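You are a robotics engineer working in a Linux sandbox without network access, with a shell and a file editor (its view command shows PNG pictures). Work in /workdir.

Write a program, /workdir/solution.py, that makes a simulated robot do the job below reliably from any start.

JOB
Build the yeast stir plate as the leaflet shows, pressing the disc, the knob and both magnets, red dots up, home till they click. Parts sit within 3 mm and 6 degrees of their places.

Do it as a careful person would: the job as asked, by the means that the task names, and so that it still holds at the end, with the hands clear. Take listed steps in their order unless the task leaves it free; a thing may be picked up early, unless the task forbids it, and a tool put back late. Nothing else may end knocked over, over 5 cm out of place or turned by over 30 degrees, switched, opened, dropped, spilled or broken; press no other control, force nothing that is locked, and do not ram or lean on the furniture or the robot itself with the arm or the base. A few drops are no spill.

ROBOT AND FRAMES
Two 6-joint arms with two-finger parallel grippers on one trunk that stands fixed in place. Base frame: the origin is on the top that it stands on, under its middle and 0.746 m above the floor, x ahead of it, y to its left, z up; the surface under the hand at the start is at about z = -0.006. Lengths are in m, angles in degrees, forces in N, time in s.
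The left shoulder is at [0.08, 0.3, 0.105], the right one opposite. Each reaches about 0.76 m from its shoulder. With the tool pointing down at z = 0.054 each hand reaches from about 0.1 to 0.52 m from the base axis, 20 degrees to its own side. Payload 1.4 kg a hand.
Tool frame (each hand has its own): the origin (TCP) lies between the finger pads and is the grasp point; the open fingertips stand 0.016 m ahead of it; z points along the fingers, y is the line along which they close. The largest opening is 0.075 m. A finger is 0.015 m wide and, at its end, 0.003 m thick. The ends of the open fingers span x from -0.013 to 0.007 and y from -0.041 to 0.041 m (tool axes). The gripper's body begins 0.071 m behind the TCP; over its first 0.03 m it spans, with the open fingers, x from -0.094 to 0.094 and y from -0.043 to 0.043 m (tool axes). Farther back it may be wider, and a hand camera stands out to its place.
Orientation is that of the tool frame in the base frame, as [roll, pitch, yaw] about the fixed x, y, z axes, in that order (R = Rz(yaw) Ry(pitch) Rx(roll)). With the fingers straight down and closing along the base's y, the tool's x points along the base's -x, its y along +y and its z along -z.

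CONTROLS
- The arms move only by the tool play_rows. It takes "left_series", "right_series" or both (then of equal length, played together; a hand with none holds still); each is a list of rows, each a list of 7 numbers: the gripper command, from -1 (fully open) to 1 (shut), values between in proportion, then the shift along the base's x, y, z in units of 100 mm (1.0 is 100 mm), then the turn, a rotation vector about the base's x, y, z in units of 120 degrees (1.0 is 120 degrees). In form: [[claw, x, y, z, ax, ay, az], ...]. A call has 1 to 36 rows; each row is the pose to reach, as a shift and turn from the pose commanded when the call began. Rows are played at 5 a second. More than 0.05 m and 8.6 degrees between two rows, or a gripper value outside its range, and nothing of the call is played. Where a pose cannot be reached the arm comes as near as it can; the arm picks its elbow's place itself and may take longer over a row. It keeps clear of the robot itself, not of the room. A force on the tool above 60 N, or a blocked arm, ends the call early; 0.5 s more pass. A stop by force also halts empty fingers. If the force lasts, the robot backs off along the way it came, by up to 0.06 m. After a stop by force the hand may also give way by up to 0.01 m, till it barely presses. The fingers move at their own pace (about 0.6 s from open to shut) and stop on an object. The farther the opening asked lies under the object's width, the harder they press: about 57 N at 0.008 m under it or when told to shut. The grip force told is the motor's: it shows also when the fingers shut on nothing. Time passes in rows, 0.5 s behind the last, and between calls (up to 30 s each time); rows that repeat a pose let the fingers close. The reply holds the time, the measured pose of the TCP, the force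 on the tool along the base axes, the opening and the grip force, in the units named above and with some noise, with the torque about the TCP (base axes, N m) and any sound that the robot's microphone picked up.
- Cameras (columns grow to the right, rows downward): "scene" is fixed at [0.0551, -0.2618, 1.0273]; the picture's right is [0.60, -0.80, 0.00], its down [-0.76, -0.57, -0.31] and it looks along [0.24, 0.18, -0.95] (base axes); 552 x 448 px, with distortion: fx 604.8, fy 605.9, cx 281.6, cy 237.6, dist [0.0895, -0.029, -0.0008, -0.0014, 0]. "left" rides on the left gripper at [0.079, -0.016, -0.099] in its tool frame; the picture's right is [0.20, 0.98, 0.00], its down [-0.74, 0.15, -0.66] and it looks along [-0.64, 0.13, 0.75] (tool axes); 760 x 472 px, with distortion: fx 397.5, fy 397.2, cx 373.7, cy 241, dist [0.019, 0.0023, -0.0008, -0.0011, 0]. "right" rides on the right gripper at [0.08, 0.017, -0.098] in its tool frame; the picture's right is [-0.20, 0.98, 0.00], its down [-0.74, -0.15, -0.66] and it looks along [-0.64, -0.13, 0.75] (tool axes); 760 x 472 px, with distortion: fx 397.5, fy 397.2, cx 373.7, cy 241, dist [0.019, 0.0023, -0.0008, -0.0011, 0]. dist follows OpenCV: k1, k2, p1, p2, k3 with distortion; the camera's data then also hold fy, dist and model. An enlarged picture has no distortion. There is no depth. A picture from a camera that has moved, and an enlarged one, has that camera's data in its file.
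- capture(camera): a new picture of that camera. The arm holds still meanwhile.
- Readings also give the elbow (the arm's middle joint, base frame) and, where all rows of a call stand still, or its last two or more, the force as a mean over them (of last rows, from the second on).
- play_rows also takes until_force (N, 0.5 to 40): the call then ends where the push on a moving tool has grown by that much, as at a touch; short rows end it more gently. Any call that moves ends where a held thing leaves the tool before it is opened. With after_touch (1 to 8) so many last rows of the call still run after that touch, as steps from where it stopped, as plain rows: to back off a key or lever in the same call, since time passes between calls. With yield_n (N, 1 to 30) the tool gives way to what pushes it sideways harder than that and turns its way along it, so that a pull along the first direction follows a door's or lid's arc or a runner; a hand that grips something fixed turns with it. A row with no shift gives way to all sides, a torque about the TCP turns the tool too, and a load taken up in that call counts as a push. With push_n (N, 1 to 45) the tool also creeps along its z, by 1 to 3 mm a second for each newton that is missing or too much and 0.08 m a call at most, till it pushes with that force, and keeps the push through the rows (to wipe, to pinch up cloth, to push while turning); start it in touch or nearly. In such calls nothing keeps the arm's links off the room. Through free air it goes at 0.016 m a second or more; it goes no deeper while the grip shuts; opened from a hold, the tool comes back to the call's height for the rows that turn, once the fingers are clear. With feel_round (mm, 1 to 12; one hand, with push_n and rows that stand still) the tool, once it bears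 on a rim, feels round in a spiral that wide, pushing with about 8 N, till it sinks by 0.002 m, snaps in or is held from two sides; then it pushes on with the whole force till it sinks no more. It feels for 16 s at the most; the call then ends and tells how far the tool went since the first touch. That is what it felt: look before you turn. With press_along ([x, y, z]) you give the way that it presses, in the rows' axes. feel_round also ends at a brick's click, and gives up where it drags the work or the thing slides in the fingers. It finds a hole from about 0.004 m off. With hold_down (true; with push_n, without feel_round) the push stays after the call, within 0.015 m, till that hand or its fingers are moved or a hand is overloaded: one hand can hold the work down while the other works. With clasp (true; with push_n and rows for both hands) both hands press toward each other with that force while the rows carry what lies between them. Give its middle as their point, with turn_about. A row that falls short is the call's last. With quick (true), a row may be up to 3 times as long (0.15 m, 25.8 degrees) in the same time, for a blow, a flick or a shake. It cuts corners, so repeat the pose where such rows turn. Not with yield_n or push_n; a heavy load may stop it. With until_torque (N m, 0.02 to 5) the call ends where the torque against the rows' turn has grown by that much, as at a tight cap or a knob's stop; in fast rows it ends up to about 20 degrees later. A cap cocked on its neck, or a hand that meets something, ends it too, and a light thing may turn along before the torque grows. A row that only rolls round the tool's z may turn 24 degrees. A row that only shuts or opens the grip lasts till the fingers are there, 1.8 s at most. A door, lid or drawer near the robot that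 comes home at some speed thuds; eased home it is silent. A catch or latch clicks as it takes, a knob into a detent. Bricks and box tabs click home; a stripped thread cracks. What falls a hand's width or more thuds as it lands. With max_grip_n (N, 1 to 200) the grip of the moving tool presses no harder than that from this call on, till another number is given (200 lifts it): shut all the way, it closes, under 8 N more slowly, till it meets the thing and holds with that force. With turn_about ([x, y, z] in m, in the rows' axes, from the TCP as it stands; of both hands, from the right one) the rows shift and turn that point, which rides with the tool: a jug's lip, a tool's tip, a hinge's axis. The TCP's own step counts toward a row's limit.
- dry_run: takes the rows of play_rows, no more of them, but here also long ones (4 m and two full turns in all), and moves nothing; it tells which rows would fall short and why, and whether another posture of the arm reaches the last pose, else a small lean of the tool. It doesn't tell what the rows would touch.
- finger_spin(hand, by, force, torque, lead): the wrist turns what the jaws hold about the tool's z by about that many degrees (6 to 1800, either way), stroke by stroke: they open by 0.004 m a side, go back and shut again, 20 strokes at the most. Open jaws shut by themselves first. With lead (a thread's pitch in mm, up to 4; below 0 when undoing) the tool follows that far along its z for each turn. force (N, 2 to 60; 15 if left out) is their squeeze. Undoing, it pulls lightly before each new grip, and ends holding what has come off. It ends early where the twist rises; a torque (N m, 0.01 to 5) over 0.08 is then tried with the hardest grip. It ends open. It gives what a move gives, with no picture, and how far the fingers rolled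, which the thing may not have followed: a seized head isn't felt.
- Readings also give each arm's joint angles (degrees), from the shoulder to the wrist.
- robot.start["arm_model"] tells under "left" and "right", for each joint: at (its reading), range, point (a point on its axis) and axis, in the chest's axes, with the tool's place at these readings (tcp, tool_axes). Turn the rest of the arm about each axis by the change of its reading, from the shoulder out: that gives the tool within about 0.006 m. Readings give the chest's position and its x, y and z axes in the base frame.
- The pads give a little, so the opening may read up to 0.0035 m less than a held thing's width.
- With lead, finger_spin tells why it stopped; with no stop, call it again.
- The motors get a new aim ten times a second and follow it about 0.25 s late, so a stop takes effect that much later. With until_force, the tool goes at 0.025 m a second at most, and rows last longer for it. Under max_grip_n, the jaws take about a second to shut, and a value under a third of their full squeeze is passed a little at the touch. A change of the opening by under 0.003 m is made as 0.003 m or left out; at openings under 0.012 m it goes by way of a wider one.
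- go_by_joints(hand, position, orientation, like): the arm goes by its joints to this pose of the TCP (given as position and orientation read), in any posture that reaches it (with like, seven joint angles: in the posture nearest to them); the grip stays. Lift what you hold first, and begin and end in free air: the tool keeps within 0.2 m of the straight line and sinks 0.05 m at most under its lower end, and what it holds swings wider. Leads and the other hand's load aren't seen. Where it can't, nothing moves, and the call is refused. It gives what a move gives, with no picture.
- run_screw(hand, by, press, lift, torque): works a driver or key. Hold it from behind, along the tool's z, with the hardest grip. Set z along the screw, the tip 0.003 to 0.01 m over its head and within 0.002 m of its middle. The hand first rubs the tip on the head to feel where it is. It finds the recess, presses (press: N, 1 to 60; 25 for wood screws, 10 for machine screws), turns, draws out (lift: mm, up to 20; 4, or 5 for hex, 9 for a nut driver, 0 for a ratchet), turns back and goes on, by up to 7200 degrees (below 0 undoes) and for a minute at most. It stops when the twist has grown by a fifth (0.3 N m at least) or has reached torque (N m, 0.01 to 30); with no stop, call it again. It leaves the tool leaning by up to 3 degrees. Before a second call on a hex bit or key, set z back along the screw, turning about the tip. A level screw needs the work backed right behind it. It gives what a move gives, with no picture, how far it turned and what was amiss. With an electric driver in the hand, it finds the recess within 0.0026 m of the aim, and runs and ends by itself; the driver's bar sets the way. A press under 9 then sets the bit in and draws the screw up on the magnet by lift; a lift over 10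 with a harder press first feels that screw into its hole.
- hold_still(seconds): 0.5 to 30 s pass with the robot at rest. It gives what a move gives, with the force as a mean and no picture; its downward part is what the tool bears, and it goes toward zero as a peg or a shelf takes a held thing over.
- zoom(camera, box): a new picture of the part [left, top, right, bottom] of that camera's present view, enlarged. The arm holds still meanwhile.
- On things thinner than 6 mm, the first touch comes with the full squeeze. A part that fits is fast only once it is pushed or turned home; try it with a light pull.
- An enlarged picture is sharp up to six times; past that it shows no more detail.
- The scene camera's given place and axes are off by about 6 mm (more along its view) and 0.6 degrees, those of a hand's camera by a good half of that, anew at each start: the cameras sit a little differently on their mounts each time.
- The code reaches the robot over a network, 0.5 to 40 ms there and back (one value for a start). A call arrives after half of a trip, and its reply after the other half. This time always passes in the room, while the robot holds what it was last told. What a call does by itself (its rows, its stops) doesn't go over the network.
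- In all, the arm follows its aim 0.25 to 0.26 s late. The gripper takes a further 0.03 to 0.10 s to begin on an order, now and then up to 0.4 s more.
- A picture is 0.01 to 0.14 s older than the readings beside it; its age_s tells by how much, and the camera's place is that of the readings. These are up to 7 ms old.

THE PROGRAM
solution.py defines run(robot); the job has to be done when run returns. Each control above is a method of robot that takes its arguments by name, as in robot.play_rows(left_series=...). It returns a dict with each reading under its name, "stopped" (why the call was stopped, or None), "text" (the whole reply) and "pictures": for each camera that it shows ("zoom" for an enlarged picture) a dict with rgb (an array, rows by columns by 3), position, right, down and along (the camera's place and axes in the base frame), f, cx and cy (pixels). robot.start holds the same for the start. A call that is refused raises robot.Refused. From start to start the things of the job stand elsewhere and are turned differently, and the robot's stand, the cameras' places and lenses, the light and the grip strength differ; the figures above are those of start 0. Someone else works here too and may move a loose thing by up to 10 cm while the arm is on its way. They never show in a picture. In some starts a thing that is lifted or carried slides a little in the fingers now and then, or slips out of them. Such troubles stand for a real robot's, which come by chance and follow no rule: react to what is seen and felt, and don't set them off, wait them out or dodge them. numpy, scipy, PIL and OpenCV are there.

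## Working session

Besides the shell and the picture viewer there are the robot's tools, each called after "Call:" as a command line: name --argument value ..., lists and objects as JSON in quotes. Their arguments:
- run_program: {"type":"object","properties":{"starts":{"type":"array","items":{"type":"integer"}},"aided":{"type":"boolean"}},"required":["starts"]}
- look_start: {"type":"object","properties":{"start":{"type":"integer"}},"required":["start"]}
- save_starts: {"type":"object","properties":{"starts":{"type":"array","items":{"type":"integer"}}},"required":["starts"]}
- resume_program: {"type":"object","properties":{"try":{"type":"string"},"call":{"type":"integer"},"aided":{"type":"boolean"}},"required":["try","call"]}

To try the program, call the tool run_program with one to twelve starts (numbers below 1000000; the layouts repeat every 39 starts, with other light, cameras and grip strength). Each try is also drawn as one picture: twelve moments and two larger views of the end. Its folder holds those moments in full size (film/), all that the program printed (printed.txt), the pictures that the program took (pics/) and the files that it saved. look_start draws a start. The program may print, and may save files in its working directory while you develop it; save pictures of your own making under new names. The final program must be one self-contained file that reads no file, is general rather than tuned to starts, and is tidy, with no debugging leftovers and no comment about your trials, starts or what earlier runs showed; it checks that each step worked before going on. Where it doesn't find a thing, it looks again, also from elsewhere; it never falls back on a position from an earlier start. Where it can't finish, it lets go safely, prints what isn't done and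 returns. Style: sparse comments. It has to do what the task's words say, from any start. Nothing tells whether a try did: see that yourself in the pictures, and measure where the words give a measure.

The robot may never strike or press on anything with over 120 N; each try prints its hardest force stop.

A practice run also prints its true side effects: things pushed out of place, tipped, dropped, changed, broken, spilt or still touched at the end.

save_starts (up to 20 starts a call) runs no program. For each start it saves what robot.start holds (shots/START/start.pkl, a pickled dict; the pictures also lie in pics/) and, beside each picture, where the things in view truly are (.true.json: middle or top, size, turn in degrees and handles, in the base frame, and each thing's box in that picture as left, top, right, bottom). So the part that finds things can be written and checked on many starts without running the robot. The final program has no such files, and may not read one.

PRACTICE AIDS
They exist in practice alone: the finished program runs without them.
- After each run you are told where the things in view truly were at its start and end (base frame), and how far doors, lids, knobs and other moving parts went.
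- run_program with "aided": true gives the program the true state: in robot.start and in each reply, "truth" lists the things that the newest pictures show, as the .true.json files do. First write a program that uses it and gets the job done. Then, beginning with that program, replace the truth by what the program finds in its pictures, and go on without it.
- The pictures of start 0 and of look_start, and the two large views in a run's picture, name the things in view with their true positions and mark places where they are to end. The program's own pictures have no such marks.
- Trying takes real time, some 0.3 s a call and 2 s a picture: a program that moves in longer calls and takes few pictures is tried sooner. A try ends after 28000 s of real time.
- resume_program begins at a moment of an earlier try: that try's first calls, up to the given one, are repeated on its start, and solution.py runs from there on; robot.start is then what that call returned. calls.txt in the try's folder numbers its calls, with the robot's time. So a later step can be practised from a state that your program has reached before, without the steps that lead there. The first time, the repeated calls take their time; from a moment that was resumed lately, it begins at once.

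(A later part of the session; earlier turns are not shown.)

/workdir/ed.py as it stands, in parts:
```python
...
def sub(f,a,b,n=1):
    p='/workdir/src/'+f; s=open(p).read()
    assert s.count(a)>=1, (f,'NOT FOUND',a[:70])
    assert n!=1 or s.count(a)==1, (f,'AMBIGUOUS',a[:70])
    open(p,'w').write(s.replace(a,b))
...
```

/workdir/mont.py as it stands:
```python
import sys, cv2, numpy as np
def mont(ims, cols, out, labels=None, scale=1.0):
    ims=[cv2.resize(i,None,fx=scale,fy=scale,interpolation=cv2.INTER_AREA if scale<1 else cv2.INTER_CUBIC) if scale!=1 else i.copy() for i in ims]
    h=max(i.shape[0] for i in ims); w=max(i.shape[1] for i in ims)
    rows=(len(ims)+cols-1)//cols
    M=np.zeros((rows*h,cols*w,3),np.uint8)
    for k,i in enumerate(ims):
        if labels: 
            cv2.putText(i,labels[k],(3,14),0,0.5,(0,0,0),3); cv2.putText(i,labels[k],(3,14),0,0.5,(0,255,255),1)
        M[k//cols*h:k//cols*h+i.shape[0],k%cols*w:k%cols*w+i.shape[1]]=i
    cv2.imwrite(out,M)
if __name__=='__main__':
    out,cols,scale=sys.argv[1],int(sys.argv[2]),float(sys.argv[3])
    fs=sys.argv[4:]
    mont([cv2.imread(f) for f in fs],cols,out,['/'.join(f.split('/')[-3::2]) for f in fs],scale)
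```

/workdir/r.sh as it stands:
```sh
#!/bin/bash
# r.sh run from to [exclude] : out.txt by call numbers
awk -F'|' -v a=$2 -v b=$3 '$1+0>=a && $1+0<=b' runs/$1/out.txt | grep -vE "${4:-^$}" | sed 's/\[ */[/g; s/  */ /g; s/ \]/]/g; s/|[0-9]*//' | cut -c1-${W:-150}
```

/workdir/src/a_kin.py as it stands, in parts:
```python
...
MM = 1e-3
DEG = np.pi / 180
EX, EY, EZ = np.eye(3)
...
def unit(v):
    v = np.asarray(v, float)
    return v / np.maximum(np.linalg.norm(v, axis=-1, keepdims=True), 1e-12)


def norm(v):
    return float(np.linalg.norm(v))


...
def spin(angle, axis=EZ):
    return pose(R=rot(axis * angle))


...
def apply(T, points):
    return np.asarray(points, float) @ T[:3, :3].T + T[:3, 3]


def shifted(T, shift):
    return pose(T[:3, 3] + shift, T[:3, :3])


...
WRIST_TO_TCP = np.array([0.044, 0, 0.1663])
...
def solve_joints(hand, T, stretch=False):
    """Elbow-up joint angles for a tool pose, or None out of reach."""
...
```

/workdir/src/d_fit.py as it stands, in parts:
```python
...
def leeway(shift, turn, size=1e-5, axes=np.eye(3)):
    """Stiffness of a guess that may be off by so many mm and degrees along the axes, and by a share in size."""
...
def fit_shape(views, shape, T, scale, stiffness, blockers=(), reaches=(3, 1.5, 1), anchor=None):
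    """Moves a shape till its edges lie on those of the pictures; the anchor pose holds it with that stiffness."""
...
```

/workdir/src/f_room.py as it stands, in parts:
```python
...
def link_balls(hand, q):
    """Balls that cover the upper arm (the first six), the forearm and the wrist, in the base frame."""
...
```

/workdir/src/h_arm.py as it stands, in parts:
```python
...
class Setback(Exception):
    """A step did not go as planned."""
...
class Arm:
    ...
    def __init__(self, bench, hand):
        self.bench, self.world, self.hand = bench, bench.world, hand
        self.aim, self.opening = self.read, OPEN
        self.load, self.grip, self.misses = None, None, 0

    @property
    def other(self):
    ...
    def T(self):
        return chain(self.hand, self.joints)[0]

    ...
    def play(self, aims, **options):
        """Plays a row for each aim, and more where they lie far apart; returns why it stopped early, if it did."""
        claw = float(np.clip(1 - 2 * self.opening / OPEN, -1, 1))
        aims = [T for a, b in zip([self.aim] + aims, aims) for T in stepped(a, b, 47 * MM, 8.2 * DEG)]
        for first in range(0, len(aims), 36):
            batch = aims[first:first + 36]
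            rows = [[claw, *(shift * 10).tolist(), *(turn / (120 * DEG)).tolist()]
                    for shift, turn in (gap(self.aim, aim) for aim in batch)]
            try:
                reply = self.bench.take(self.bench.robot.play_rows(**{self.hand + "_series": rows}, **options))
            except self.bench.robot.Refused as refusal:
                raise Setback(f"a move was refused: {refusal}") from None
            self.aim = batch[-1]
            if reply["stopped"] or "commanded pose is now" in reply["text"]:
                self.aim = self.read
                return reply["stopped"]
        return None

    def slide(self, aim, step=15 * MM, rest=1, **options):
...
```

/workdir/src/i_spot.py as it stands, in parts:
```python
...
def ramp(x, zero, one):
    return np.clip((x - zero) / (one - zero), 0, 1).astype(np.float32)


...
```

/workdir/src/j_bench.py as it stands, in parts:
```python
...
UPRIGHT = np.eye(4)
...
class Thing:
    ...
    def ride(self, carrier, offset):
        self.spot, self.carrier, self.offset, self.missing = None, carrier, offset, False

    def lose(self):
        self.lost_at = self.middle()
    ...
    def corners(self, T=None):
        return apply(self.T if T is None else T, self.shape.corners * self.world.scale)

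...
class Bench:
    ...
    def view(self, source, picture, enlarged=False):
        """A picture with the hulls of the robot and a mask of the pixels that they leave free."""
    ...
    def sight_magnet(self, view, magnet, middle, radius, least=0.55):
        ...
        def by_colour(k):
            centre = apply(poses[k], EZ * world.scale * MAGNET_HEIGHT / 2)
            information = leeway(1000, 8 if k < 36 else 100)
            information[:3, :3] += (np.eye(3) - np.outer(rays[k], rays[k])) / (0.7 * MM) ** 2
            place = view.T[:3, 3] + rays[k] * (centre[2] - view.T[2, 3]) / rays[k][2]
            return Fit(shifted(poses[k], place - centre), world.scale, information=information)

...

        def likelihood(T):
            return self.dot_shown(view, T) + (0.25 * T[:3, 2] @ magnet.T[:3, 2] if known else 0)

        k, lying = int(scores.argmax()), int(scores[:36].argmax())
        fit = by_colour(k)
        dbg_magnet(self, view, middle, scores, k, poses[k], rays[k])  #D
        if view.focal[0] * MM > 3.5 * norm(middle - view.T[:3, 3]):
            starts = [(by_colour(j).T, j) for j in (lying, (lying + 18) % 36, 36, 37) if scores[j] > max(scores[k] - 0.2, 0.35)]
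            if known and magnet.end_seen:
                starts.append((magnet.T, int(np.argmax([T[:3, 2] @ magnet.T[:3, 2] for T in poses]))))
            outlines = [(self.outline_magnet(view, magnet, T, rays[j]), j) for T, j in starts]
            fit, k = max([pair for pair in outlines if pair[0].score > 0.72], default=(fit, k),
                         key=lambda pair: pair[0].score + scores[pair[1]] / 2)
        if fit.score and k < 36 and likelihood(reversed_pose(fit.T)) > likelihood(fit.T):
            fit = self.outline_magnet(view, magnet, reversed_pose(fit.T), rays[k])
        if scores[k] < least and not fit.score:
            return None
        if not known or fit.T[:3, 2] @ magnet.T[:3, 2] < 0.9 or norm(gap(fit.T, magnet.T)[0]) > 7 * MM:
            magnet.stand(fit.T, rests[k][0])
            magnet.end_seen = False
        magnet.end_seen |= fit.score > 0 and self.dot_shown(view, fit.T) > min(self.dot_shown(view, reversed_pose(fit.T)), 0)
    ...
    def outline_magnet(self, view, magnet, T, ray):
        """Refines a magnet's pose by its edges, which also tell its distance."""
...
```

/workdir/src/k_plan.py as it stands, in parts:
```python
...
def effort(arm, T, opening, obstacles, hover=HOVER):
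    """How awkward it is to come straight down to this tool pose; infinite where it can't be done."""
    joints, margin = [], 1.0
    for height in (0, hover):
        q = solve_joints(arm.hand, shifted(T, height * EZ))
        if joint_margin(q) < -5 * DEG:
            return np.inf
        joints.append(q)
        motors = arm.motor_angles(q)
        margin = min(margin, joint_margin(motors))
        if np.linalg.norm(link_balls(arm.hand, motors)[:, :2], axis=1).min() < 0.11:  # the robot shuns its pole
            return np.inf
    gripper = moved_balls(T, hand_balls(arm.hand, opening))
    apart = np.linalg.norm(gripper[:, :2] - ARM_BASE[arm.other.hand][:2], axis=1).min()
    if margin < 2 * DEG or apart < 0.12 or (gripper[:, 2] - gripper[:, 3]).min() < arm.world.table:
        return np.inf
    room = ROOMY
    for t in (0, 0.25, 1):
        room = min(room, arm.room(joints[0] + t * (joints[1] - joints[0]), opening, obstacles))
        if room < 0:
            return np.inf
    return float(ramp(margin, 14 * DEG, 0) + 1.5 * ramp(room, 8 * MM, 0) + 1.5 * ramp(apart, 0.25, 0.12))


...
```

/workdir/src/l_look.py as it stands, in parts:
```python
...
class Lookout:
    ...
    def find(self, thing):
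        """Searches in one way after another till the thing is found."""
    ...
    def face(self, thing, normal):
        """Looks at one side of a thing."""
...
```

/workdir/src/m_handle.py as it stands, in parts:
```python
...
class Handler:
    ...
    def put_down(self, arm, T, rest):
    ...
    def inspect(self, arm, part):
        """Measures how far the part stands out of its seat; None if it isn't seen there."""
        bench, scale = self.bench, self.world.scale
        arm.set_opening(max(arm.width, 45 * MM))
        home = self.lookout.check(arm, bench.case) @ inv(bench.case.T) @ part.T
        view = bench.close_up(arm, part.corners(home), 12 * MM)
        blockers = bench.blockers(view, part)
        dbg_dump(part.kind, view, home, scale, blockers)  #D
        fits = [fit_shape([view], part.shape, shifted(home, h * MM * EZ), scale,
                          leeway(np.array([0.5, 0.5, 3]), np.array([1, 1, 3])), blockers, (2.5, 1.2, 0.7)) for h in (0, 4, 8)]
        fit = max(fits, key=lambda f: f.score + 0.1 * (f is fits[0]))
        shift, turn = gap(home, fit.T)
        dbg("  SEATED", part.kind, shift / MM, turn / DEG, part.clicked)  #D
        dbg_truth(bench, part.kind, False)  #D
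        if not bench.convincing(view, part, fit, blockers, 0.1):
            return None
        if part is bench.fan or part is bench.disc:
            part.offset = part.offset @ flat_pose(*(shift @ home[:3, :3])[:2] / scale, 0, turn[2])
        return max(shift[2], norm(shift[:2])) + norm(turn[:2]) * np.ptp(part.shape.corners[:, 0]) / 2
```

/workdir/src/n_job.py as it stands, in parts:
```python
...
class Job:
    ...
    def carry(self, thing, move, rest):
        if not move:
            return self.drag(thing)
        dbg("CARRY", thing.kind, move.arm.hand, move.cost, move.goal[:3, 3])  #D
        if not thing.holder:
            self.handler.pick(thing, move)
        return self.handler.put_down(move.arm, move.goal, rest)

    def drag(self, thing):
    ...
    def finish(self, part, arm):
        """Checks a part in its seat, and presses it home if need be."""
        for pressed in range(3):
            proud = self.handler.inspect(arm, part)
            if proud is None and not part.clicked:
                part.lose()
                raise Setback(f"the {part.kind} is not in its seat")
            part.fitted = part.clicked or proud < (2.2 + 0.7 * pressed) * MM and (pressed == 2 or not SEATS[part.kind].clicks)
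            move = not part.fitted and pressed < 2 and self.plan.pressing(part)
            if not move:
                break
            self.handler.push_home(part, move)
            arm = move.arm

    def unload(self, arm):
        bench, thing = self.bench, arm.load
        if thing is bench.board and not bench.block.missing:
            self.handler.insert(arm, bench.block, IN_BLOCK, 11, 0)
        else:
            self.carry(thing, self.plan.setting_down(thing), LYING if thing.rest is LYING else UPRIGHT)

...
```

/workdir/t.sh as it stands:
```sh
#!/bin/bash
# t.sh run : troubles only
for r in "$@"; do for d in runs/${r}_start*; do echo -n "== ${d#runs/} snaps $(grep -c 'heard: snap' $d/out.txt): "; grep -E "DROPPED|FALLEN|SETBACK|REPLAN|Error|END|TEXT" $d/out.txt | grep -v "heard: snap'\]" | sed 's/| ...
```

View /workdir/tmp/m.jpg

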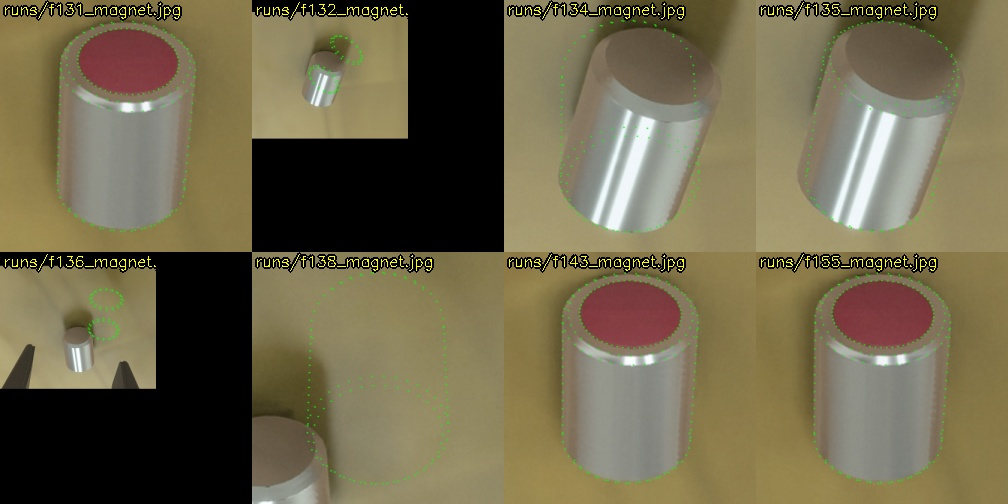

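```bash
cd /workdir && cat > tmp/e1.py <<'E'
from ed import *
K,L,M,N,J,H='k_plan.py','l_look.py','m_handle.py','n_job.py','j_bench.py','h_arm.py'
sub(H,'''        self.load, self.grip, self.misses = None, None, 0
''','''        self.load, self.grip, self.misses = None, None, 0
        self.barred = []
''')
sub(H,'''            self.aim = batch[-1]
''','''            self.aim = batch[-1]
            if "would meet" in reply["text"] and self.strain > 12 * MM:
                self.barred.append(solve_joints(self.hand, self.aim, stretch=True))
                self.aim = self.read
                raise Setback("the robot itself is in the way")
''')
sub(K,'''        if np.linalg.norm(link_balls(arm.hand, motors)[:, :2], axis=1).min() < 0.11:  # the robot shuns its pole
            return np.inf
''','''        from_pole = np.linalg.norm(link_balls(arm.hand, motors)[:, :2], axis=1).min()
        if from_pole < 0.11 or any(norm((motors - q) * [2, 1, 1, 1, 1, 0.5]) < 20 * DEG for q in arm.barred):
            return np.inf
''')
sub(K,'''    return float(ramp(margin, 14 * DEG, 0) + 1.5 * ramp(room, 8 * MM, 0) + 1.5 * ramp(apart, 0.25, 0.12))''',
'''    cramped = ramp(room, 8 * MM, 0) + ramp(apart, 0.25, 0.12) + ramp(apply(T, -WRIST_TO_TCP)[0], 0.17, 0.12)
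    return float(ramp(margin, 14 * DEG, 0) + 1.5 * cramped)''')
sub(J,'''            place = view.T[:3, 3] + rays[k] * (centre[2] - view.T[2, 3]) / rays[k][2]
''','''            weighted = rays[k] / np.array([radius, radius, 3 * MM]) ** 2
            place = view.T[:3, 3] + rays[k] * (weighted @ (centre - view.T[:3, 3])) / (weighted @ rays[k])
''')
sub(J,'''            starts = [(by_colour(j).T, j) for j in (lying, (lying + 18) % 36, 36, 37) if scores[j] > max(scores[k] - 0.2, 0.35)]
            if known and magnet.end_seen:
                starts.append((magnet.T, int(np.argmax([T[:3, 2] @ magnet.T[:3, 2] for T in poses]))))
            outlines = [(self.outline_magnet(view, magnet, T, rays[j]), j) for T, j in starts]
            fit, k = max([pair for pair in outlines if pair[0].score > 0.72], default=(fit, k),
''','''            starts = [(by_colour(j).T, j, 0.72) for j in (lying, (lying + 18) % 36, 36, 37)
                      if scores[j] > max(scores[k] - 0.2, 0.35)]
            if known and magnet.end_seen:
                starts.append((magnet.T, int(np.argmax([T[:3, 2] @ magnet.T[:3, 2] for T in poses])), 0.6))
            outlines = [(self.outline_magnet(view, magnet, T, rays[j]), j, needed) for T, j, needed in starts]
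            fit, k = max([(outline, j) for outline, j, needed in outlines if outline.score > needed], default=(fit, k),
''')
sub(M,'''        fits = [fit_shape([view], part.shape, shifted(home, h * MM * EZ), scale,
                          leeway(np.array([0.5, 0.5, 3]), np.array([1, 1, 3])), blockers, (2.5, 1.2, 0.7)) for h in (0, 4, 8)]
''','''        play = 3.5 * DEG * (part is bench.board)
        starts = [shifted(home, h * MM * EZ) for h in (0, 4, 8)] + [home @ spin(lean, EX) for lean in (-play, play) if play]
        fits = [fit_shape([view], part.shape, T, scale, leeway(np.array([0.5, 0.5, 3]), np.array([1, 1, 3])), blockers,
                          (2.5, 1.2, 0.7)) for T in starts]
''')
sub(M,'''+ norm(turn[:2]) * np.ptp(part.shape.corners[:, 0]) / 2''','''+ max(norm(turn[:2]) - play, 0) * np.ptp(part.shape.corners[:, 0]) / 2''')
sub(N,'''            proud = self.handler.inspect(arm, part)
''','''            proud = self.handler.inspect(arm, part)
            for side in (1, -1):
                if proud is None and not part.clicked:
                    proud = self.handler.inspect(self.lookout.face(part, unit(side * part.T[:3, 1] + EZ / 3)), part)
''')
sub(N,'''        return self.handler.put_down(move.arm, move.goal, rest)
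''','''        if thing is self.bench.board:
            return self.unload(move.arm)
        return self.handler.put_down(move.arm, move.goal, rest)
''')
sub(N,'''        if thing is bench.board and not bench.block.missing:
''','''        if thing is bench.board:
            self.lookout.find(bench.block)
''')
sub(J,'''        self.spot, self.carrier, self.offset, self.missing = None, carrier, offset, False
''','''        self.spot, self.carrier, self.offset, self.missing = None, carrier, offset, False
        self.rest = self.rest if self.holder else UPRIGHT
''')
E
./py.sh tmp/e1.py && ./build.sh dev;  W=150 ./r.sh 037_start51 402 424 "arrived|fit f.* (block|fan|knob|disc)|register|state"; W=150 ./r.sh 037_start46 156 176 "arrived|fit f.* (block|fan|knob|top|case)|register|state|magnet"
```

```text
2772 solution.py
402 width 10.6 12.378 [0.52 -0. -0.11]
403 held f130 magnet 0.95 n70 [0.13 -0.21 0.72] [-0.18 0.19 -0.02]
407 held f131 magnet 0.97 n70 [-0.11 -0.05 -0.05] [0.02 -0.12 -0.02]
408 fit f132 case 0.57 n489 1.0
408 fit f133 case 0.58 n491 1.0
409 fit f134 case 0.57 n487 1.0
409 fit f135 case 0.57 n484 1.0
410 fit f136 case 0.57 n478 1.0
410 fit f137 case 0.57 n479 1.0
410 fit f139 case 0.57 n477 1.0
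410 SETBACK the case is not where it was
422 fit f143 case 0.71 n864 1.0
422 fit f144 top 0.97 n310 1.0
422 FIT magnet right 1.348 0.066
424 held f146 magnet 0.96 n72 [-0.02 0.22 0.19] [0.04 0.01 0.02]
158 SEATED fan [-0.37 -0.22 0.27] [-0.24 -0.65 -0.03] False
158 TRUTH fan(-0.3,-0.2 z9.9 yaw90 tilt0)
158 FIT disc left 1.007 -0.0
160 fit f049 disc 0.20 n35 0.0
160 fit f050 disc 0.22 n38 0.0
161 fit f051 disc 0.18 n31 0.0
161 fit f052 disc 0.21 n37 0.0
162 fit f053 disc 0.17 n29 0.0
162 fit f054 disc 0.19 n33 0.0
162 fit f055 disc 0.94 n77 1.0
162 SETBACK the disc is not where it was
174 fit f058 disc 0.16 n28 0.0
174 fit f059 disc 0.26 n47 0.0
174 fit f063 disc 0.96 n173 1.0
174 FIT disc left 1.034 -0.0
176 fit f064 disc 0.98 n173 1.0
176 pick disc [-0.37 -0.1 -0.75] [0. 0. -0.2]
```

Call:
run_program --starts '[43,44,45,49,54,55,56,57,58,80]' --aided true

```text
start 43: the program ran to its end; ended at 558 s after 494 calls; force stops 0; side effects: none; picture: runs/039_start43/film.png
truly, at the start (base frame, m): stir plate case middle [0.282, -0.18, 0.019], turned 35.0 degrees; speed board middle [0.372, 0.045, 0.018], turned -96.0 degrees; fan middle [0.454, -0.047, 0.006], turned -112.0 degrees; stir plate top middle [0.375, -0.409, 0.005], turned 31.0 degrees; magnet disc middle [0.245, 0.153, 0.001], turned 1.0 degrees; magnet middle [0.474, 0.108, 0.001], turned -32.0 degrees; speed knob middle [0.434, -0.164, 0.004], turned 118.0 degrees; slotted block middle [0.372, 0.045, 0.003], turned -96.0 degrees; leaflet middle [0.621, -0.111, 0.118], turned -88.0 degrees
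truly, at the end (base frame, m): stir plate case middle [0.28, -0.181, 0.019], turned 36.0 degrees; fan middle [0.268, -0.165, 0.03], turned -75.0 degrees; stir plate top middle [0.375, -0.409, 0.005], turned 31.0 degrees; magnet disc middle [0.245, 0.153, 0.001], turned 1.0 degrees; magnet middle [0.301, -0.048, 0.001], turned -10.0 degrees; speed knob middle [0.434, -0.164, 0.004], turned 118.0 degrees; slotted block middle [0.372, 0.045, 0.003], turned -96.0 degrees
Not done: fan, disc, magnet, magnet, top, knob still to be put in (no grip reaches the fan).

start 44: the program ran to its end; ended at 525 s after 455 calls; force stops 0; side effects: none; picture: runs/039_start44/film.png
truly, at the start (base frame, m): stir plate case middle [0.28, -0.171, 0.022], turned 71.0 degrees; speed board middle [0.422, -0.084, 0.021], turned -84.0 degrees; fan middle [0.371, 0.203, 0.01], turned 97.0 degrees; stir plate top middle [0.312, -0.447, 0.008], turned -92.0 degrees; magnet disc middle [0.248, 0.108, 0.004], turned -104.0 degrees; magnet middle [0.288, -0.022, 0.004], turned 86.0 degrees; magnet middle [0.169, 0.044, 0.004], turned 148.0 degrees; speed knob middle [0.426, -0.453, 0.007], turned -99.0 degrees; slotted block middle [0.422, -0.084, 0.006], turned -84.0 degrees; leaflet middle [0.611, -0.081, 0.137], turned -98.0 degrees; dried wort tub middle [0.717, 0.506, 0.07], turned -92.0 degrees
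truly, at the end (base frame, m): stir plate case middle [0.28, -0.171, 0.022], turned 71.0 degrees; speed board middle [0.216, -0.148, 0.021], turned -109.0 degrees; stir plate top middle [0.258, -0.163, 0.05], turned -19.0 degrees; magnet middle [0.253, -0.177, 0.038], turned 71.0 degrees; speed knob middle [0.34, -0.191, 0.036], turned -36.0 degrees; slotted block middle [0.422, -0.084, 0.006], turned -84.0 degrees
The stir plate is built.

start 45: the program ran to its end; ended at 748 s after 704 calls; force stops 0; side effects: none; picture: runs/039_start45/film.png
truly, at the start (base frame, m): stir plate case middle [0.452, -0.162, 0.014], turned 152.0 degrees; speed board middle [0.374, 0.064, 0.014], turned -43.0 degrees; fan middle [0.173, 0.022, 0.002], turned -131.0 degrees; stir plate top middle [0.59, 0.017, 0.0], turned 98.0 degrees; magnet disc middle [0.287, -0.029, -0.004], turned 35.0 degrees; magnet middle [0.243, 0.12, -0.004], turned 143.0 degrees; magnet middle [0.314, -0.094, -0.004], turned 87.0 degrees; speed knob middle [0.784, -0.123, 0.0], turned -27.0 degrees; leaflet middle [0.51, 0.273, 0.118], turned -22.0 degrees; slotted block middle [0.374, 0.064, -0.002], turned -43.0 degrees
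truly, at the end (base frame, m): stir plate case middle [0.452, -0.162, 0.014], turned 152.0 degrees; speed board middle [0.419, -0.221, 0.014], turned -28.0 degrees; stir plate top middle [0.44, -0.183, 0.042], turned -28.0 degrees; magnet disc middle [0.441, -0.183, 0.023], turned 151.0 degrees; magnet middle [0.453, -0.19, 0.031], turned 149.0 degrees; speed knob middle [0.482, -0.106, 0.029], turned 103.0 degrees; leaflet middle [0.51, 0.273, 0.118], turned -22.0 degrees; slotted block middle [0.374, 0.063, -0.002], turned -43.0 degrees
The stir plate is built.

start 49: the program ran to its end; ended at 612 s after 567 calls; force stops 0; side effects: none; picture: runs/039_start49/film.png
truly, at the start (base frame, m): stir plate case middle [0.266, -0.135, 0.024], turned -99.0 degrees; speed board middle [0.222, 0.004, 0.023], turned -81.0 degrees; fan middle [0.166, 0.237, 0.01], turned 76.0 degrees; stir plate top middle [0.27, -0.362, 0.009], turned 105.0 degrees; magnet disc middle [0.194, 0.133, 0.005], turned 163.0 degrees; magnet middle [0.397, 0.008, 0.005], turned -14.0 degrees; magnet middle [0.291, 0.045, 0.005], turned 53.0 degrees; speed knob middle [0.337, -0.518, 0.008], turned -118.0 degrees; leaflet middle [0.593, -0.16, 0.134], turned -77.0 degrees; slotted block middle [0.222, 0.004, 0.007], turned -81.0 degrees; dried wort tub middle [0.597, 0.592, 0.071], turned -87.0 degrees
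truly, at the end (base frame, m): stir plate case middle [0.266, -0.135, 0.024], turned -99.0 degrees; speed board middle [0.338, -0.147, 0.023], turned -99.0 degrees; stir plate top middle [0.29, -0.139, 0.053], turned 171.0 degrees; magnet middle [0.289, -0.154, 0.041], turned 51.0 degrees; speed knob middle [0.199, -0.124, 0.039], turned 149.0 degrees; slotted block middle [0.222, 0.004, 0.007], turned -81.0 degrees
The stir plate is built.

start 54: the program ran to its end; ended at 594 s after 537 calls; force stops 0; side effects: none; picture: runs/039_start54/film.png
truly, at the start (base frame, m): stir plate case middle [0.16, -0.021, 0.023], turned 153.0 degrees; speed board middle [0.353, 0.043, 0.021], turned -109.0 degrees; fan middle [0.417, -0.071, 0.009], turned 165.0 degrees; stir plate top middle [0.252, -0.263, 0.007], turned 127.0 degrees; magnet disc middle [0.251, 0.187, 0.003], turned -17.0 degrees; magnet middle [0.215, 0.121, 0.003], turned 120.0 degrees; magnet middle [0.342, -0.048, 0.003], turned -82.0 degrees; speed knob middle [0.461, -0.328, 0.007], turned 72.0 degrees; slotted block middle [0.353, 0.043, 0.005], turned -109.0 degrees; leaflet middle [0.585, -0.083, 0.123], turned -90.0 degrees; dried wort tub middle [0.73, 0.543, 0.068], turned -98.0 degrees
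truly, at the end (base frame, m): stir plate case middle [0.16, -0.021, 0.023], turned 153.0 degrees; speed board middle [0.127, -0.086, 0.021], turned 153.0 degrees; fan middle [0.149, -0.044, 0.019], turned 153.0 degrees; stir plate top middle [0.149, -0.043, 0.052], turned -26.0 degrees; magnet middle [0.162, -0.051, 0.04], turned 166.0 degrees; speed knob middle [0.191, 0.04, 0.038], turned -159.0 degrees; slotted block middle [0.352, 0.043, 0.005], turned -109.0 degrees
The stir plate is built.

start 55: the program ran to its end; ended at 565 s after 518 calls; force stops 0; side effects: none; picture: runs/039_start55/film.png
truly, at the start (base frame, m): stir plate case middle [0.255, -0.137, 0.017], turned -57.0 degrees; speed board middle [0.465, -0.059, 0.016], turned -81.0 degrees; fan middle [0.389, 0.1, 0.004], turned 172.0 degrees; stir plate top middle [0.262, -0.349, 0.002], turned 42.0 degrees; magnet disc middle [0.261, 0.096, -0.002], turned 138.0 degrees; magnet middle [0.418, -0.074, -0.002], turned -8.0 degrees; magnet middle [0.372, 0.017, -0.002], turned 3.0 degrees; speed knob middle [0.514, -0.401, 0.001], turned 111.0 degrees; slotted block middle [0.465, -0.059, 0.0], turned -81.0 degrees; leaflet middle [0.64, -0.047, 0.116], turned -83.0 degrees
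truly, at the end (base frame, m): stir plate case middle [0.255, -0.137, 0.017], turned -57.0 degrees; speed board middle [0.318, -0.097, 0.016], turned 123.0 degrees; stir plate top middle [0.276, -0.124, 0.047], turned -57.0 degrees; magnet middle [0.269, -0.109, 0.035], turned -179.0 degrees; magnet middle [0.285, -0.135, 0.035], turned -163.0 degrees; speed knob middle [0.196, -0.174, 0.033], turned 146.0 degrees
The stir plate is built.

start 56: the program ran to its end; ended at 668 s after 627 calls; force stops 0; side effects: none; picture: runs/039_start56/film.png
truly, at the start (base frame, m): stir plate case middle [0.33, -0.138, 0.023], turned 126.0 degrees; speed board middle [0.402, 0.06, 0.021], turned -73.0 degrees; fan middle [0.124, -0.006, 0.008], turned -9.0 degrees; stir plate top middle [0.355, -0.346, 0.007], turned -178.0 degrees; magnet disc middle [0.359, 0.155, 0.002], turned 6.0 degrees; magnet middle [0.09, 0.165, 0.002], turned -56.0 degrees; magnet middle [0.349, 0.231, 0.002], turned -110.0 degrees; speed knob middle [0.534, -0.289, 0.006], turned 105.0 degrees; slotted block middle [0.402, 0.06, 0.004], turned -73.0 degrees; leaflet middle [0.598, -0.013, 0.126], turned -79.0 degrees; dried wort tub middle [0.594, 0.618, 0.076], turned -82.0 degrees
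truly, at the end (base frame, m): stir plate case middle [0.33, -0.138, 0.023], turned 126.0 degrees; speed board middle [0.268, -0.183, 0.022], turned -55.0 degrees; fan middle [0.309, -0.153, 0.019], turned -144.0 degrees; stir plate top middle [0.309, -0.153, 0.054], turned -54.0 degrees; magnet disc middle [0.309, -0.153, 0.032], turned -55.0 degrees; magnet middle [0.3, -0.141, 0.041], turned -159.0 degrees; magnet middle [0.318, -0.166, 0.041], turned -68.0 degrees; speed knob middle [0.389, -0.096, 0.039], turned -94.0 degrees; slotted block middle [0.402, 0.06, 0.004], turned -73.0 degrees
The stir plate is built.

start 57: the program ran to its end; ended at 841 s after 812 calls; force stops 0; side effects: none; picture: runs/039_start57/film.png
truly, at the start (base frame, m): stir plate case middle [0.489, 0.08, 0.02], turned 10.0 degrees; speed board middle [0.342, 0.041, 0.019], turned -16.0 degrees; fan middle [0.31, -0.095, 0.006], turned -117.0 degrees; stir plate top middle [0.68, -0.094, 0.004], turned 77.0 degrees; magnet disc middle [0.225, 0.118, 0.0], turned -31.0 degrees; magnet middle [0.471, -0.059, 0.0], turned 7.0 degrees; magnet middle [0.215, -0.12, 0.0], turned 106.0 degrees; speed knob middle [0.727, 0.043, 0.003], turned -145.0 degrees; slotted block middle [0.342, 0.041, 0.002], turned -16.0 degrees; leaflet middle [0.576, 0.346, 0.117], turned 1.0 degrees
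truly, at the end (base frame, m): stir plate case middle [0.405, 0.14, 0.02], turned 70.0 degrees; speed board middle [0.334, 0.166, 0.019], turned -110.0 degrees; fan middle [0.381, 0.148, 0.016], turned -110.0 degrees; stir plate top middle [0.381, 0.149, 0.05], turned -20.0 degrees; magnet middle [0.375, 0.133, 0.037], turned 86.0 degrees; magnet middle [0.386, 0.162, 0.037], turned -168.0 degrees; speed knob middle [0.471, 0.116, 0.035], turned -68.0 degrees; slotted block middle [0.342, 0.041, 0.002], turned -16.0 degrees; leaflet middle [0.576, 0.346, 0.117], turned 1.0 degrees
The stir plate is built.

start 58: the program ran to its end; ended at 557 s after 504 calls; force stops 0; side effects: none; picture: runs/039_start58/film.png
truly, at the start (base frame, m): stir plate case middle [0.285, -0.205, 0.019], turned -74.0 degrees; speed board middle [0.285, -0.035, 0.018], turned -39.0 degrees; fan middle [0.181, -0.066, 0.006], turned -175.0 degrees; stir plate top middle [0.378, -0.397, 0.005], turned -178.0 degrees; magnet disc middle [0.131, 0.106, 0.001], turned 84.0 degrees; magnet middle [0.391, 0.009, 0.001], turned 156.0 degrees; magnet middle [0.291, 0.22, 0.001], turned 10.0 degrees; speed knob middle [0.464, -0.272, 0.004], turned -94.0 degrees; leaflet middle [0.586, -0.087, 0.127], turned -70.0 degrees; slotted block middle [0.285, -0.035, 0.003], turned -39.0 degrees; dried wort tub middle [0.552, 0.667, 0.071], turned -80.0 degrees
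truly, at the end (base frame, m): stir plate case middle [0.285, -0.205, 0.019], turned -74.0 degrees; speed board middle [0.352, -0.186, 0.018], turned 106.0 degrees; fan middle [0.309, -0.199, 0.016], turned 106.0 degrees; stir plate top middle [0.307, -0.198, 0.047], turned 106.0 degrees; magnet middle [0.313, -0.212, 0.035], turned 61.0 degrees; speed knob middle [0.224, -0.223, 0.033], turned 118.0 degrees; slotted block middle [0.285, -0.035, 0.003], turned -40.0 degrees; dried wort tub middle [0.552, 0.667, 0.071], turned -80.0 degrees
The stir plate is built.

start 80: the program ran to its end; ended at 694 s after 661 calls; force stops 0; side effects: none; picture: runs/039_start80/film.png
truly, at the start (base frame, m): stir plate case middle [0.228, -0.035, 0.018], turned 138.0 degrees; speed board middle [0.409, 0.071, 0.017], turned -87.0 degrees; fan middle [0.427, -0.13, 0.005], turned 1.0 degrees; stir plate top middle [0.197, -0.263, 0.004], turned -174.0 degrees; magnet disc middle [0.183, 0.168, 0.0], turned 77.0 degrees; magnet middle [0.115, 0.2, 0.0], turned -170.0 degrees; magnet middle [0.312, 0.22, 0.0], turned -87.0 degrees; speed knob middle [0.399, -0.285, 0.003], turned 144.0 degrees; slotted block middle [0.409, 0.071, 0.002], turned -87.0 degrees; leaflet middle [0.64, 0.009, 0.122], turned -90.0 degrees
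truly, at the end (base frame, m): stir plate case middle [0.228, -0.035, 0.018], turned 138.0 degrees; stir plate top middle [0.212, -0.052, 0.045], turned 48.0 degrees; speed knob middle [0.271, 0.011, 0.032], turned -96.0 degrees; slotted block middle [0.409, 0.07, 0.002], turned -87.0 degrees
The stir plate is built.
```

```bash
cd /workdir && sed -i 's/; echo; done; done/; done; done/' t.sh; ./t.sh 039; W=150 ./r.sh 039_start43 85 215 "arrived|fit f.* (block|knob|disc|top|magnet)|register|magnet f|low |state" | head -60
```

```text
== 039_start43 snaps 0: 135 SB case ?;167 SB case ?;223 SB case ?;276 SB case ?;329 SB case ?;391 SB fan is not in its seat;409 FALLEN fan 0.398 303.7 52.667 58.178;450 FALLEN fan 0.486 220.443 79.285 9.548;450 SB no grip reaches fan;462 SB no grip reaches fan;473 SB no grip reaches fan;494 END cpu 198.913;
== 039_start44 snaps 4: 455 END cpu 46.056;
== 039_start45 snaps 4: 517 SB knob ?;568 SB knob ?;704 END cpu 59.904;
== 039_start49 snaps 4: 567 END cpu 55.506;
== 039_start54 snaps 4: 537 END cpu 48.025;
== 039_start55 snaps 4: 318 RP magnet ?;518 END cpu 52.693;
== 039_start56 snaps 4: 195 TEXT ["left OOR: row 8 (row 8: arm would meet robot's body; short by 0.017 m and 0.0 d;195 SB robot itself is in way;341 RP magnet ?;627 END cpu 57.397;
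== 039_start57 snaps 4: 497 SB magnet does not go in;642 SB case is not clearly seen;812 END cpu 61.072;
== 039_start58 snaps 4: 504 END cpu 50.273;
== 039_start80 snaps 4: 153 SB disc ?;324 SB magnet is not to be found;370 SB magnet is not to be found;416 SB magnet is not to be found;444 TEXT ["left OOR: row 14 (row 14: arm would meet robot's body; short by 0.018 m and 0.0;444 SB robot itself is in way;661 END cpu 86.705;
85 fit f045 fan 0.96 n263 1.0
85 pick fan [-0.43 -1.37 0.43] [-0. 0. -0.21]
90 width 57.8 58.052 [0.64 0.53 3.32]
91 held f046 fan 0.61 n146 [-0.48 -0.17 3.43] [0.13 -0.18 0.2]
95 held f047 fan 0.94 n242 [0.01 -0.35 1.3] [2.53 -0.18 0.21]
96 fit f048 case 0.86 n256 1.0
99 held f049 fan 0.91 n232 [-0.02 0.32 -0.4] [0.13 -0. 0.08]
99 fit f050 case 0.84 n247 [0.97 -0.67 0.33]
99 line [0.79 -0.83 -24.93] [0.03 0.2 -0.17]
99 TRUTH fan(-0.8,0.8 z35.2 yaw-180 tilt0)
106 held f051 fan 0.94 n233 [0.05 0.08 0.5] [-0.03 -0.01 -0.]
106 fit f052 case 0.84 n251 [-0.49 0.09 0.44]
106 line [-0.36 0.28 -24.68] [-0.02 -0.22 0.12]
106 TRUTH fan(-1.2,-1.4 z35.2 yaw-180 tilt0)
126 lowered [0.52 -0.09 -0.08] [0.5 0.3 5.4]
127 press [0.62 -0.09 -0.5] [-0.6 0.1 11.]
133 fit f053 case 0.52 n336 1.0
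133 fit f054 case 0.52 n339 1.0
134 fit f055 case 0.50 n326 1.0
134 fit f056 case 0.51 n330 1.0
135 fit f057 case 0.51 n328 1.0
135 fit f058 case 0.51 n331 1.0
135 fit f060 case 0.26 n195 1.0
135 SETBACK the case is not where it was
147 fit f064 case 0.30 n78 0.667
156 fit f068 case 0.32 n67 0.0
162 fit f070 case 0.59 n364 1.0
165 fit f075 case 0.52 n401 1.0
165 fit f076 case 0.52 n401 1.0
166 fit f077 case 0.52 n404 1.0
166 fit f078 case 0.53 n404 1.0
167 fit f079 case 0.53 n406 1.0
167 fit f080 case 0.52 n400 1.0
167 fit f083 case 0.53 n409 1.0
167 SETBACK the case is not where it was
179 fit f087 case 0.32 n80 0.0
188 fit f091 case 0.33 n80 0.0
194 fit f093 case 0.57 n354 1.0
194 fit f094 case 0.56 n349 1.0
194 fit f099 case 0.57 n352 1.0
196 fit f101 case 0.25 n98 1.0
209 fit f112 case 0.56 n534 1.0
209 fit f113 case 0.57 n536 1.0
209 fit f116 case 0.57 n536 1.0
211 fit f117 case 0.60 n507 1.0
213 fit f119 case 0.60 n456 1.0
215 fit f120 case 0.58 n441 1.0
215 fit f121 case 0.58 n443 1.0
```

```bash
cd /workdir && python mont.py tmp/m.jpg 3 0.8 runs/039_start43/f0{51,52,53,75}_* runs/039_start43/f117_* runs/037_start51/f132_*; grep -E "TRUTH|low " runs/039_start43/out.txt | awk -F'|' '$1>100' | sed 's/  */ /g' | cut -c1-80 | sed -n '1p;4,24p' | paste - - ; grep -n "def fit_shape" -B48 -A50 src/d_fit.py | cut -d- -f2- | grep -vE '^\s*$'
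```

```text
106|122 TRUTH fan(-1.2,-1.4 z35.2 yaw-180 tilt0)	109|124 low [ 0.09 0.02 22.86] 1.42 [-0.3 0.7 0.4]
110|125 low [ 0.29 0.22 22.66] 2.299 [-0.2 -0.4 0.1]	111|126 low [-0.21 -0.18 20.42] 1.141 [ 0.6 1.2 -0.1]
112|127 low [ 0.02 0.04 19.32] 1.122 [1.7 0.3 1. ]	113|127 low [ 0.04 0.63 18.07] 0.948 [ 0. 0.4 -0.1]
114|128 low [-0.25 0.23 16.89] 1.566 [-0.5 0. 0.9]	115|129 low [ 0.35 0.65 14.96] 1.443 [2.7 2.5 0.8]
116|130 low [-0.04 -0.15 12.3 ] 0.577 [-0.3 0.1 1.1]	117|131 low [ 0.46 0.27 10.44] 0.518 [-0.7 0.8 0.5]
118|132 low [0.37 0.08 8.13] 0.014 [-0.6 -0.8 0.1]	119|133 low [-0.2 0.08 6.43] 0.113 [ 0.4 -0.1 -0.1]
120|134 low [ 0.1 -0.01 4.05] 0.0 [0.2 0.3 0.6]	121|135 low [0.02 0.29 2.93] 0.68 [3.3 1.5 0.7]
122|136 low [ 0.11 -0.39 0.62] 0.177 [1.4 1.6 0.2]	123|137 low [0.03 0. 0.32] 1.676 [ 1.2 -0.4 1.8]
124|138 low [0.03 0. 0.12] 3.276 [-1.1 -0.5 1.9]	125|139 low [ 0.42 -0.09 0.02] 4.977 [-0.5 0.2 5.1]
126|140 low [ 0.52 -0.09 -0.08] 6.677 [0.5 0.3 5.4]	216|226 TRUTH fan(-0.3,-4.4 z6.2 yaw-111 tilt37)
272|282 TRUTH fan(-0.3,-4.4 z6.2 yaw-111 tilt37)	325|339 TRUTH fan(-0.3,-4.4 z6.2 yaw-111 tilt37)
    profile = strip.mean(1)
    slope = np.linalg.norm(profile[:, 2:] - profile[:, :-2], axis=2) / 2
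    slant = np.linalg.norm(strip[:, 3:].mean(1) - strip[:, :2].mean(1), axis=2)[:, 2:-2] / 4.5
    before, here, after = slope[:, :-2], slope[:, 1:-1], slope[:, 2:]
    peak = (here > before) & (here >= after) & (slant < 0.5 * here)
    offsets = t[2:-2] + 0.5 * (after - before) / np.maximum(2 * here - before - after, 1e-9) * peak
    excess = np.maximum(here / grain - 0.8, 0) * peak
    strength = excess / (excess + 1.5) * np.sqrt(np.minimum(3 * here / (here.max(1, keepdims=True) + 1e-9), 1))
    best = np.argsort(-strength, axis=1)[:, :keep]
    return np.take_along_axis(offsets, best, 1), np.take_along_axis(strength, best, 1)
def nudged(T, scale, step):
    return pose(T[:3, 3] + step[:3], rot(step[3:6]) @ T[:3, :3]), scale * (1 + step[6])
def leeway(shift, turn, size=1e-5, axes=np.eye(3)):
    """Stiffness of a guess that may be off by so many mm and degrees along the axes, and by a share in size."""
    K = np.zeros((7, 7))
    K[:3, :3] = axes @ np.diag((np.ones(3) * shift * MM) ** -2.0) @ axes.T
    K[3:6, 3:6] = axes @ np.diag((np.ones(3) * turn * DEG) ** -2.0) @ axes.T
    K[6, 6] = size ** -2.0
    return K
class Fit:
    """Pose and size of a shape, the share and the number of its edges found, and how sure each unknown is."""
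    def __init__(self, T, scale, score=0.0, count=0.0, information=None):
        self.T, self.scale, self.score, self.count = T, scale, score, count
        self.information = np.zeros((7, 7)) if information is None else information
def edge_equations(view, shape, T, scale, blockers, reach):
    points, tangents, weights, _ = visible_edges(view, shape, T, scale, blockers)
    if len(points) < 4:
        return None
    per_mm = view.focal[0] * MM / np.median(np.linalg.norm(points - view.T[:3, 3], axis=1))
    reach_px = int(np.clip(reach * per_mm, 3, 40))
    uv, along, across = edge_frames(view, points, tangents)
    offsets, strengths = edges_across(view, uv, along, across, reach_px)
    pull = np.stack([((view.project(points + 1e-5 * e) - uv) * across).sum(1) / 1e-5 for e in np.eye(3)], 1)
    arm = points - T[:3, 3]
    J = np.column_stack([pull, np.cross(arm, pull), (arm * pull).sum(1)])
    noise = np.full(len(uv), np.hypot(0.55, 0.16 * per_mm))
    return J, offsets, strengths, weights, noise, np.full(len(uv), reach_px)
90:def fit_shape(views, shape, T, scale, stiffness, blockers=(), reaches=(3, 1.5, 1), anchor=None):
    """Moves a shape till its edges lie on those of the pictures; the anchor pose holds it with that stiffness."""
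    anchor, scale0, result = T if anchor is None else anchor, scale, Fit(T, scale)
    for reach in reaches:
        equations = [e for e in (edge_equations(v, shape, T, scale, blockers, reach) for v in views) if e]
        if not equations:
            return Fit(T, scale)
        J, offsets, strengths, weights, noise, reach_px = map(np.concatenate, zip(*equations))
        drift = np.concatenate([*gap(anchor, T), [scale / scale0 - 1]])
        step = np.zeros(7)
        for shrink in np.geomspace(0.5, 0.15, 8):
            sigma = np.maximum(shrink * reach_px, noise)
            misfit = offsets - (J @ step)[:, None]
            belief = strengths * np.exp(-0.5 * (misfit / sigma[:, None]) ** 2)
            total = belief.sum(1)
            aim = (belief * offsets).sum(1) / (total + 1e-9)
            trust = weights * total / (total + 0.25) / (2 * sigma) ** 2
            information = J.T @ (J * trust[:, None])
            step = np.linalg.solve(information + stiffness, J.T @ (trust * aim) - stiffness @ drift)
        misfit = (offsets - (J @ step)[:, None]) / (1.5 * noise[:, None])
        found = (np.minimum(2 * strengths, 1) * np.exp(-0.5 * misfit ** 2)).max(1) @ weights
        T, scale = nudged(T, scale, step)
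        result = Fit(T, scale, found / weights.sum(), found, information)
    return result
def edge_maps(image, shrink):
    """For eight directions, how clearly an edge runs so near each pixel of the shrunk picture."""
    image = cv2.resize(image, None, fx=1 / shrink, fy=1 / shrink, interpolation=cv2.INTER_AREA)
    gx, gy = cv2.Scharr(image, -1, 1, 0) / 32, cv2.Scharr(image, -1, 0, 1) / 32
    xx, yy, xy = (gx * gx).sum(2), (gy * gy).sum(2), (gx * gy).sum(2)
    slope, heading = np.sqrt(xx + yy), np.arctan2(2 * xy, xx - yy) / 2
    excess = np.maximum(slope / max(np.median(slope), 0.006) - 1.2, 0)
    clear = excess / (excess + 2.5) * (slope / (cv2.dilate(slope, np.ones((3, 3))) + 1e-9))
    maps = np.stack([cv2.GaussianBlur(cv2.dilate(clear * np.cos(heading - k * np.pi / 8) ** 12, np.ones((3, 3))), (0, 0), 0.8)
                     for k in range(8)])
    maps -= 0.5 * maps.mean(0)
    maps[:, [0, -1]] = maps[:, :, [0, -1]] = 0.1
    return maps
def search_shape(view, shape, poses, scale, shifts, grid, blockers=(), best=4):
    """The best of the poses, each tried at all the shifts; grid is their spacing in m."""
    per_m = view.focal[0] / norm(poses[0][:3, 3] - view.T[:3, 3])
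    shrink = max(round(grid * per_m) / 2, 1)
    uv = view.project(np.vstack([apply(T, shape.corners * scale) for T in poses]))
    uv, border = np.clip(uv, 0, view.size), 1.5 * per_m * np.abs(shifts).max() + 12 * shrink
    low, high = np.clip([uv.min(0) - border, uv.max(0) + border], 0, view.size).astype(int)
    maps, found = edge_maps(tones(view)[0][low[1]:high[1], low[0]:high[0]], shrink), []
    for T in poses:
        points, tangents, weights, _ = visible_edges(view, shape, T, scale, blockers, margin=-30)
```

View /workdir/tmp/m.jpg

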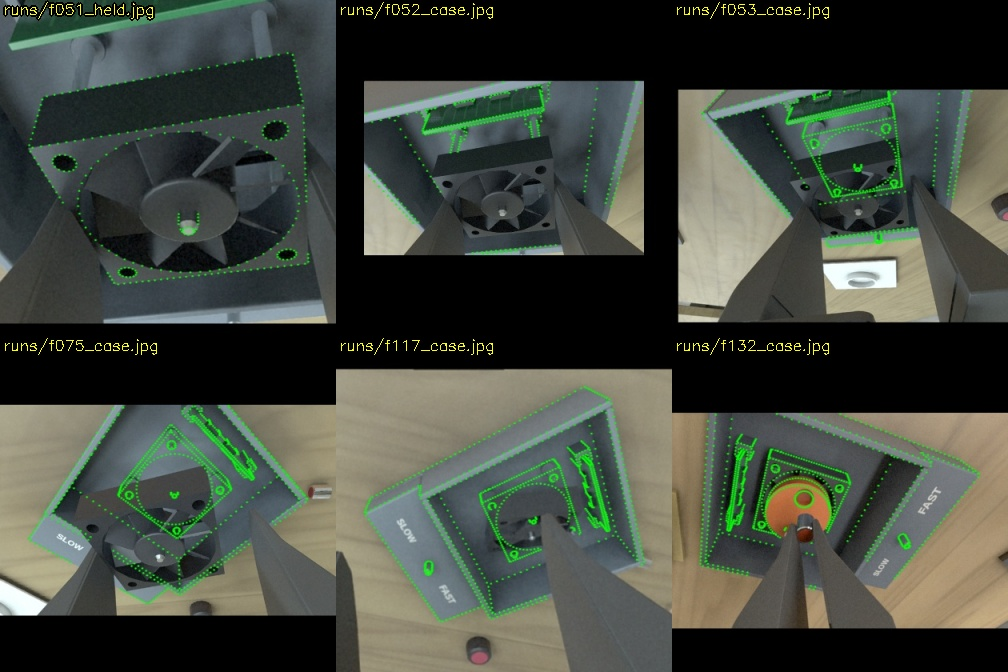

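```bash
cd /workdir && ls runs/039_start43/pics | grep -E "^1[0-5].*png" | tr '\n' ' '; sed -n 126,137p runs/039_start43/calls.txt | tr '\n' ';'; f=($(ls runs/039_start43/pics/1[0-5]*png)); python mont.py tmp/m.jpg 2 0.7 ${f[1]} ${f[2]} ${f[3]} ${f[4]}
```

```text
101_zoom.png 108_zoom.png 112_zoom.png 113_zoom.png 117_zoom.png 124_zoom.png 155_zoom.png 156_zoom.png 157_right.png 126 139.5 s play_rows;127 141.1 s play_rows;128 142.2 s play_rows;129 143.3 s play_rows;130 144.7 s play_rows;131 145.8 s play_rows;132 146.7 s play_rows;133 146.7 s zoom;134 147.5 s zoom;135 148.2 s capture;136 151.4 s play_rows;137 152.3 s play_rows;
```

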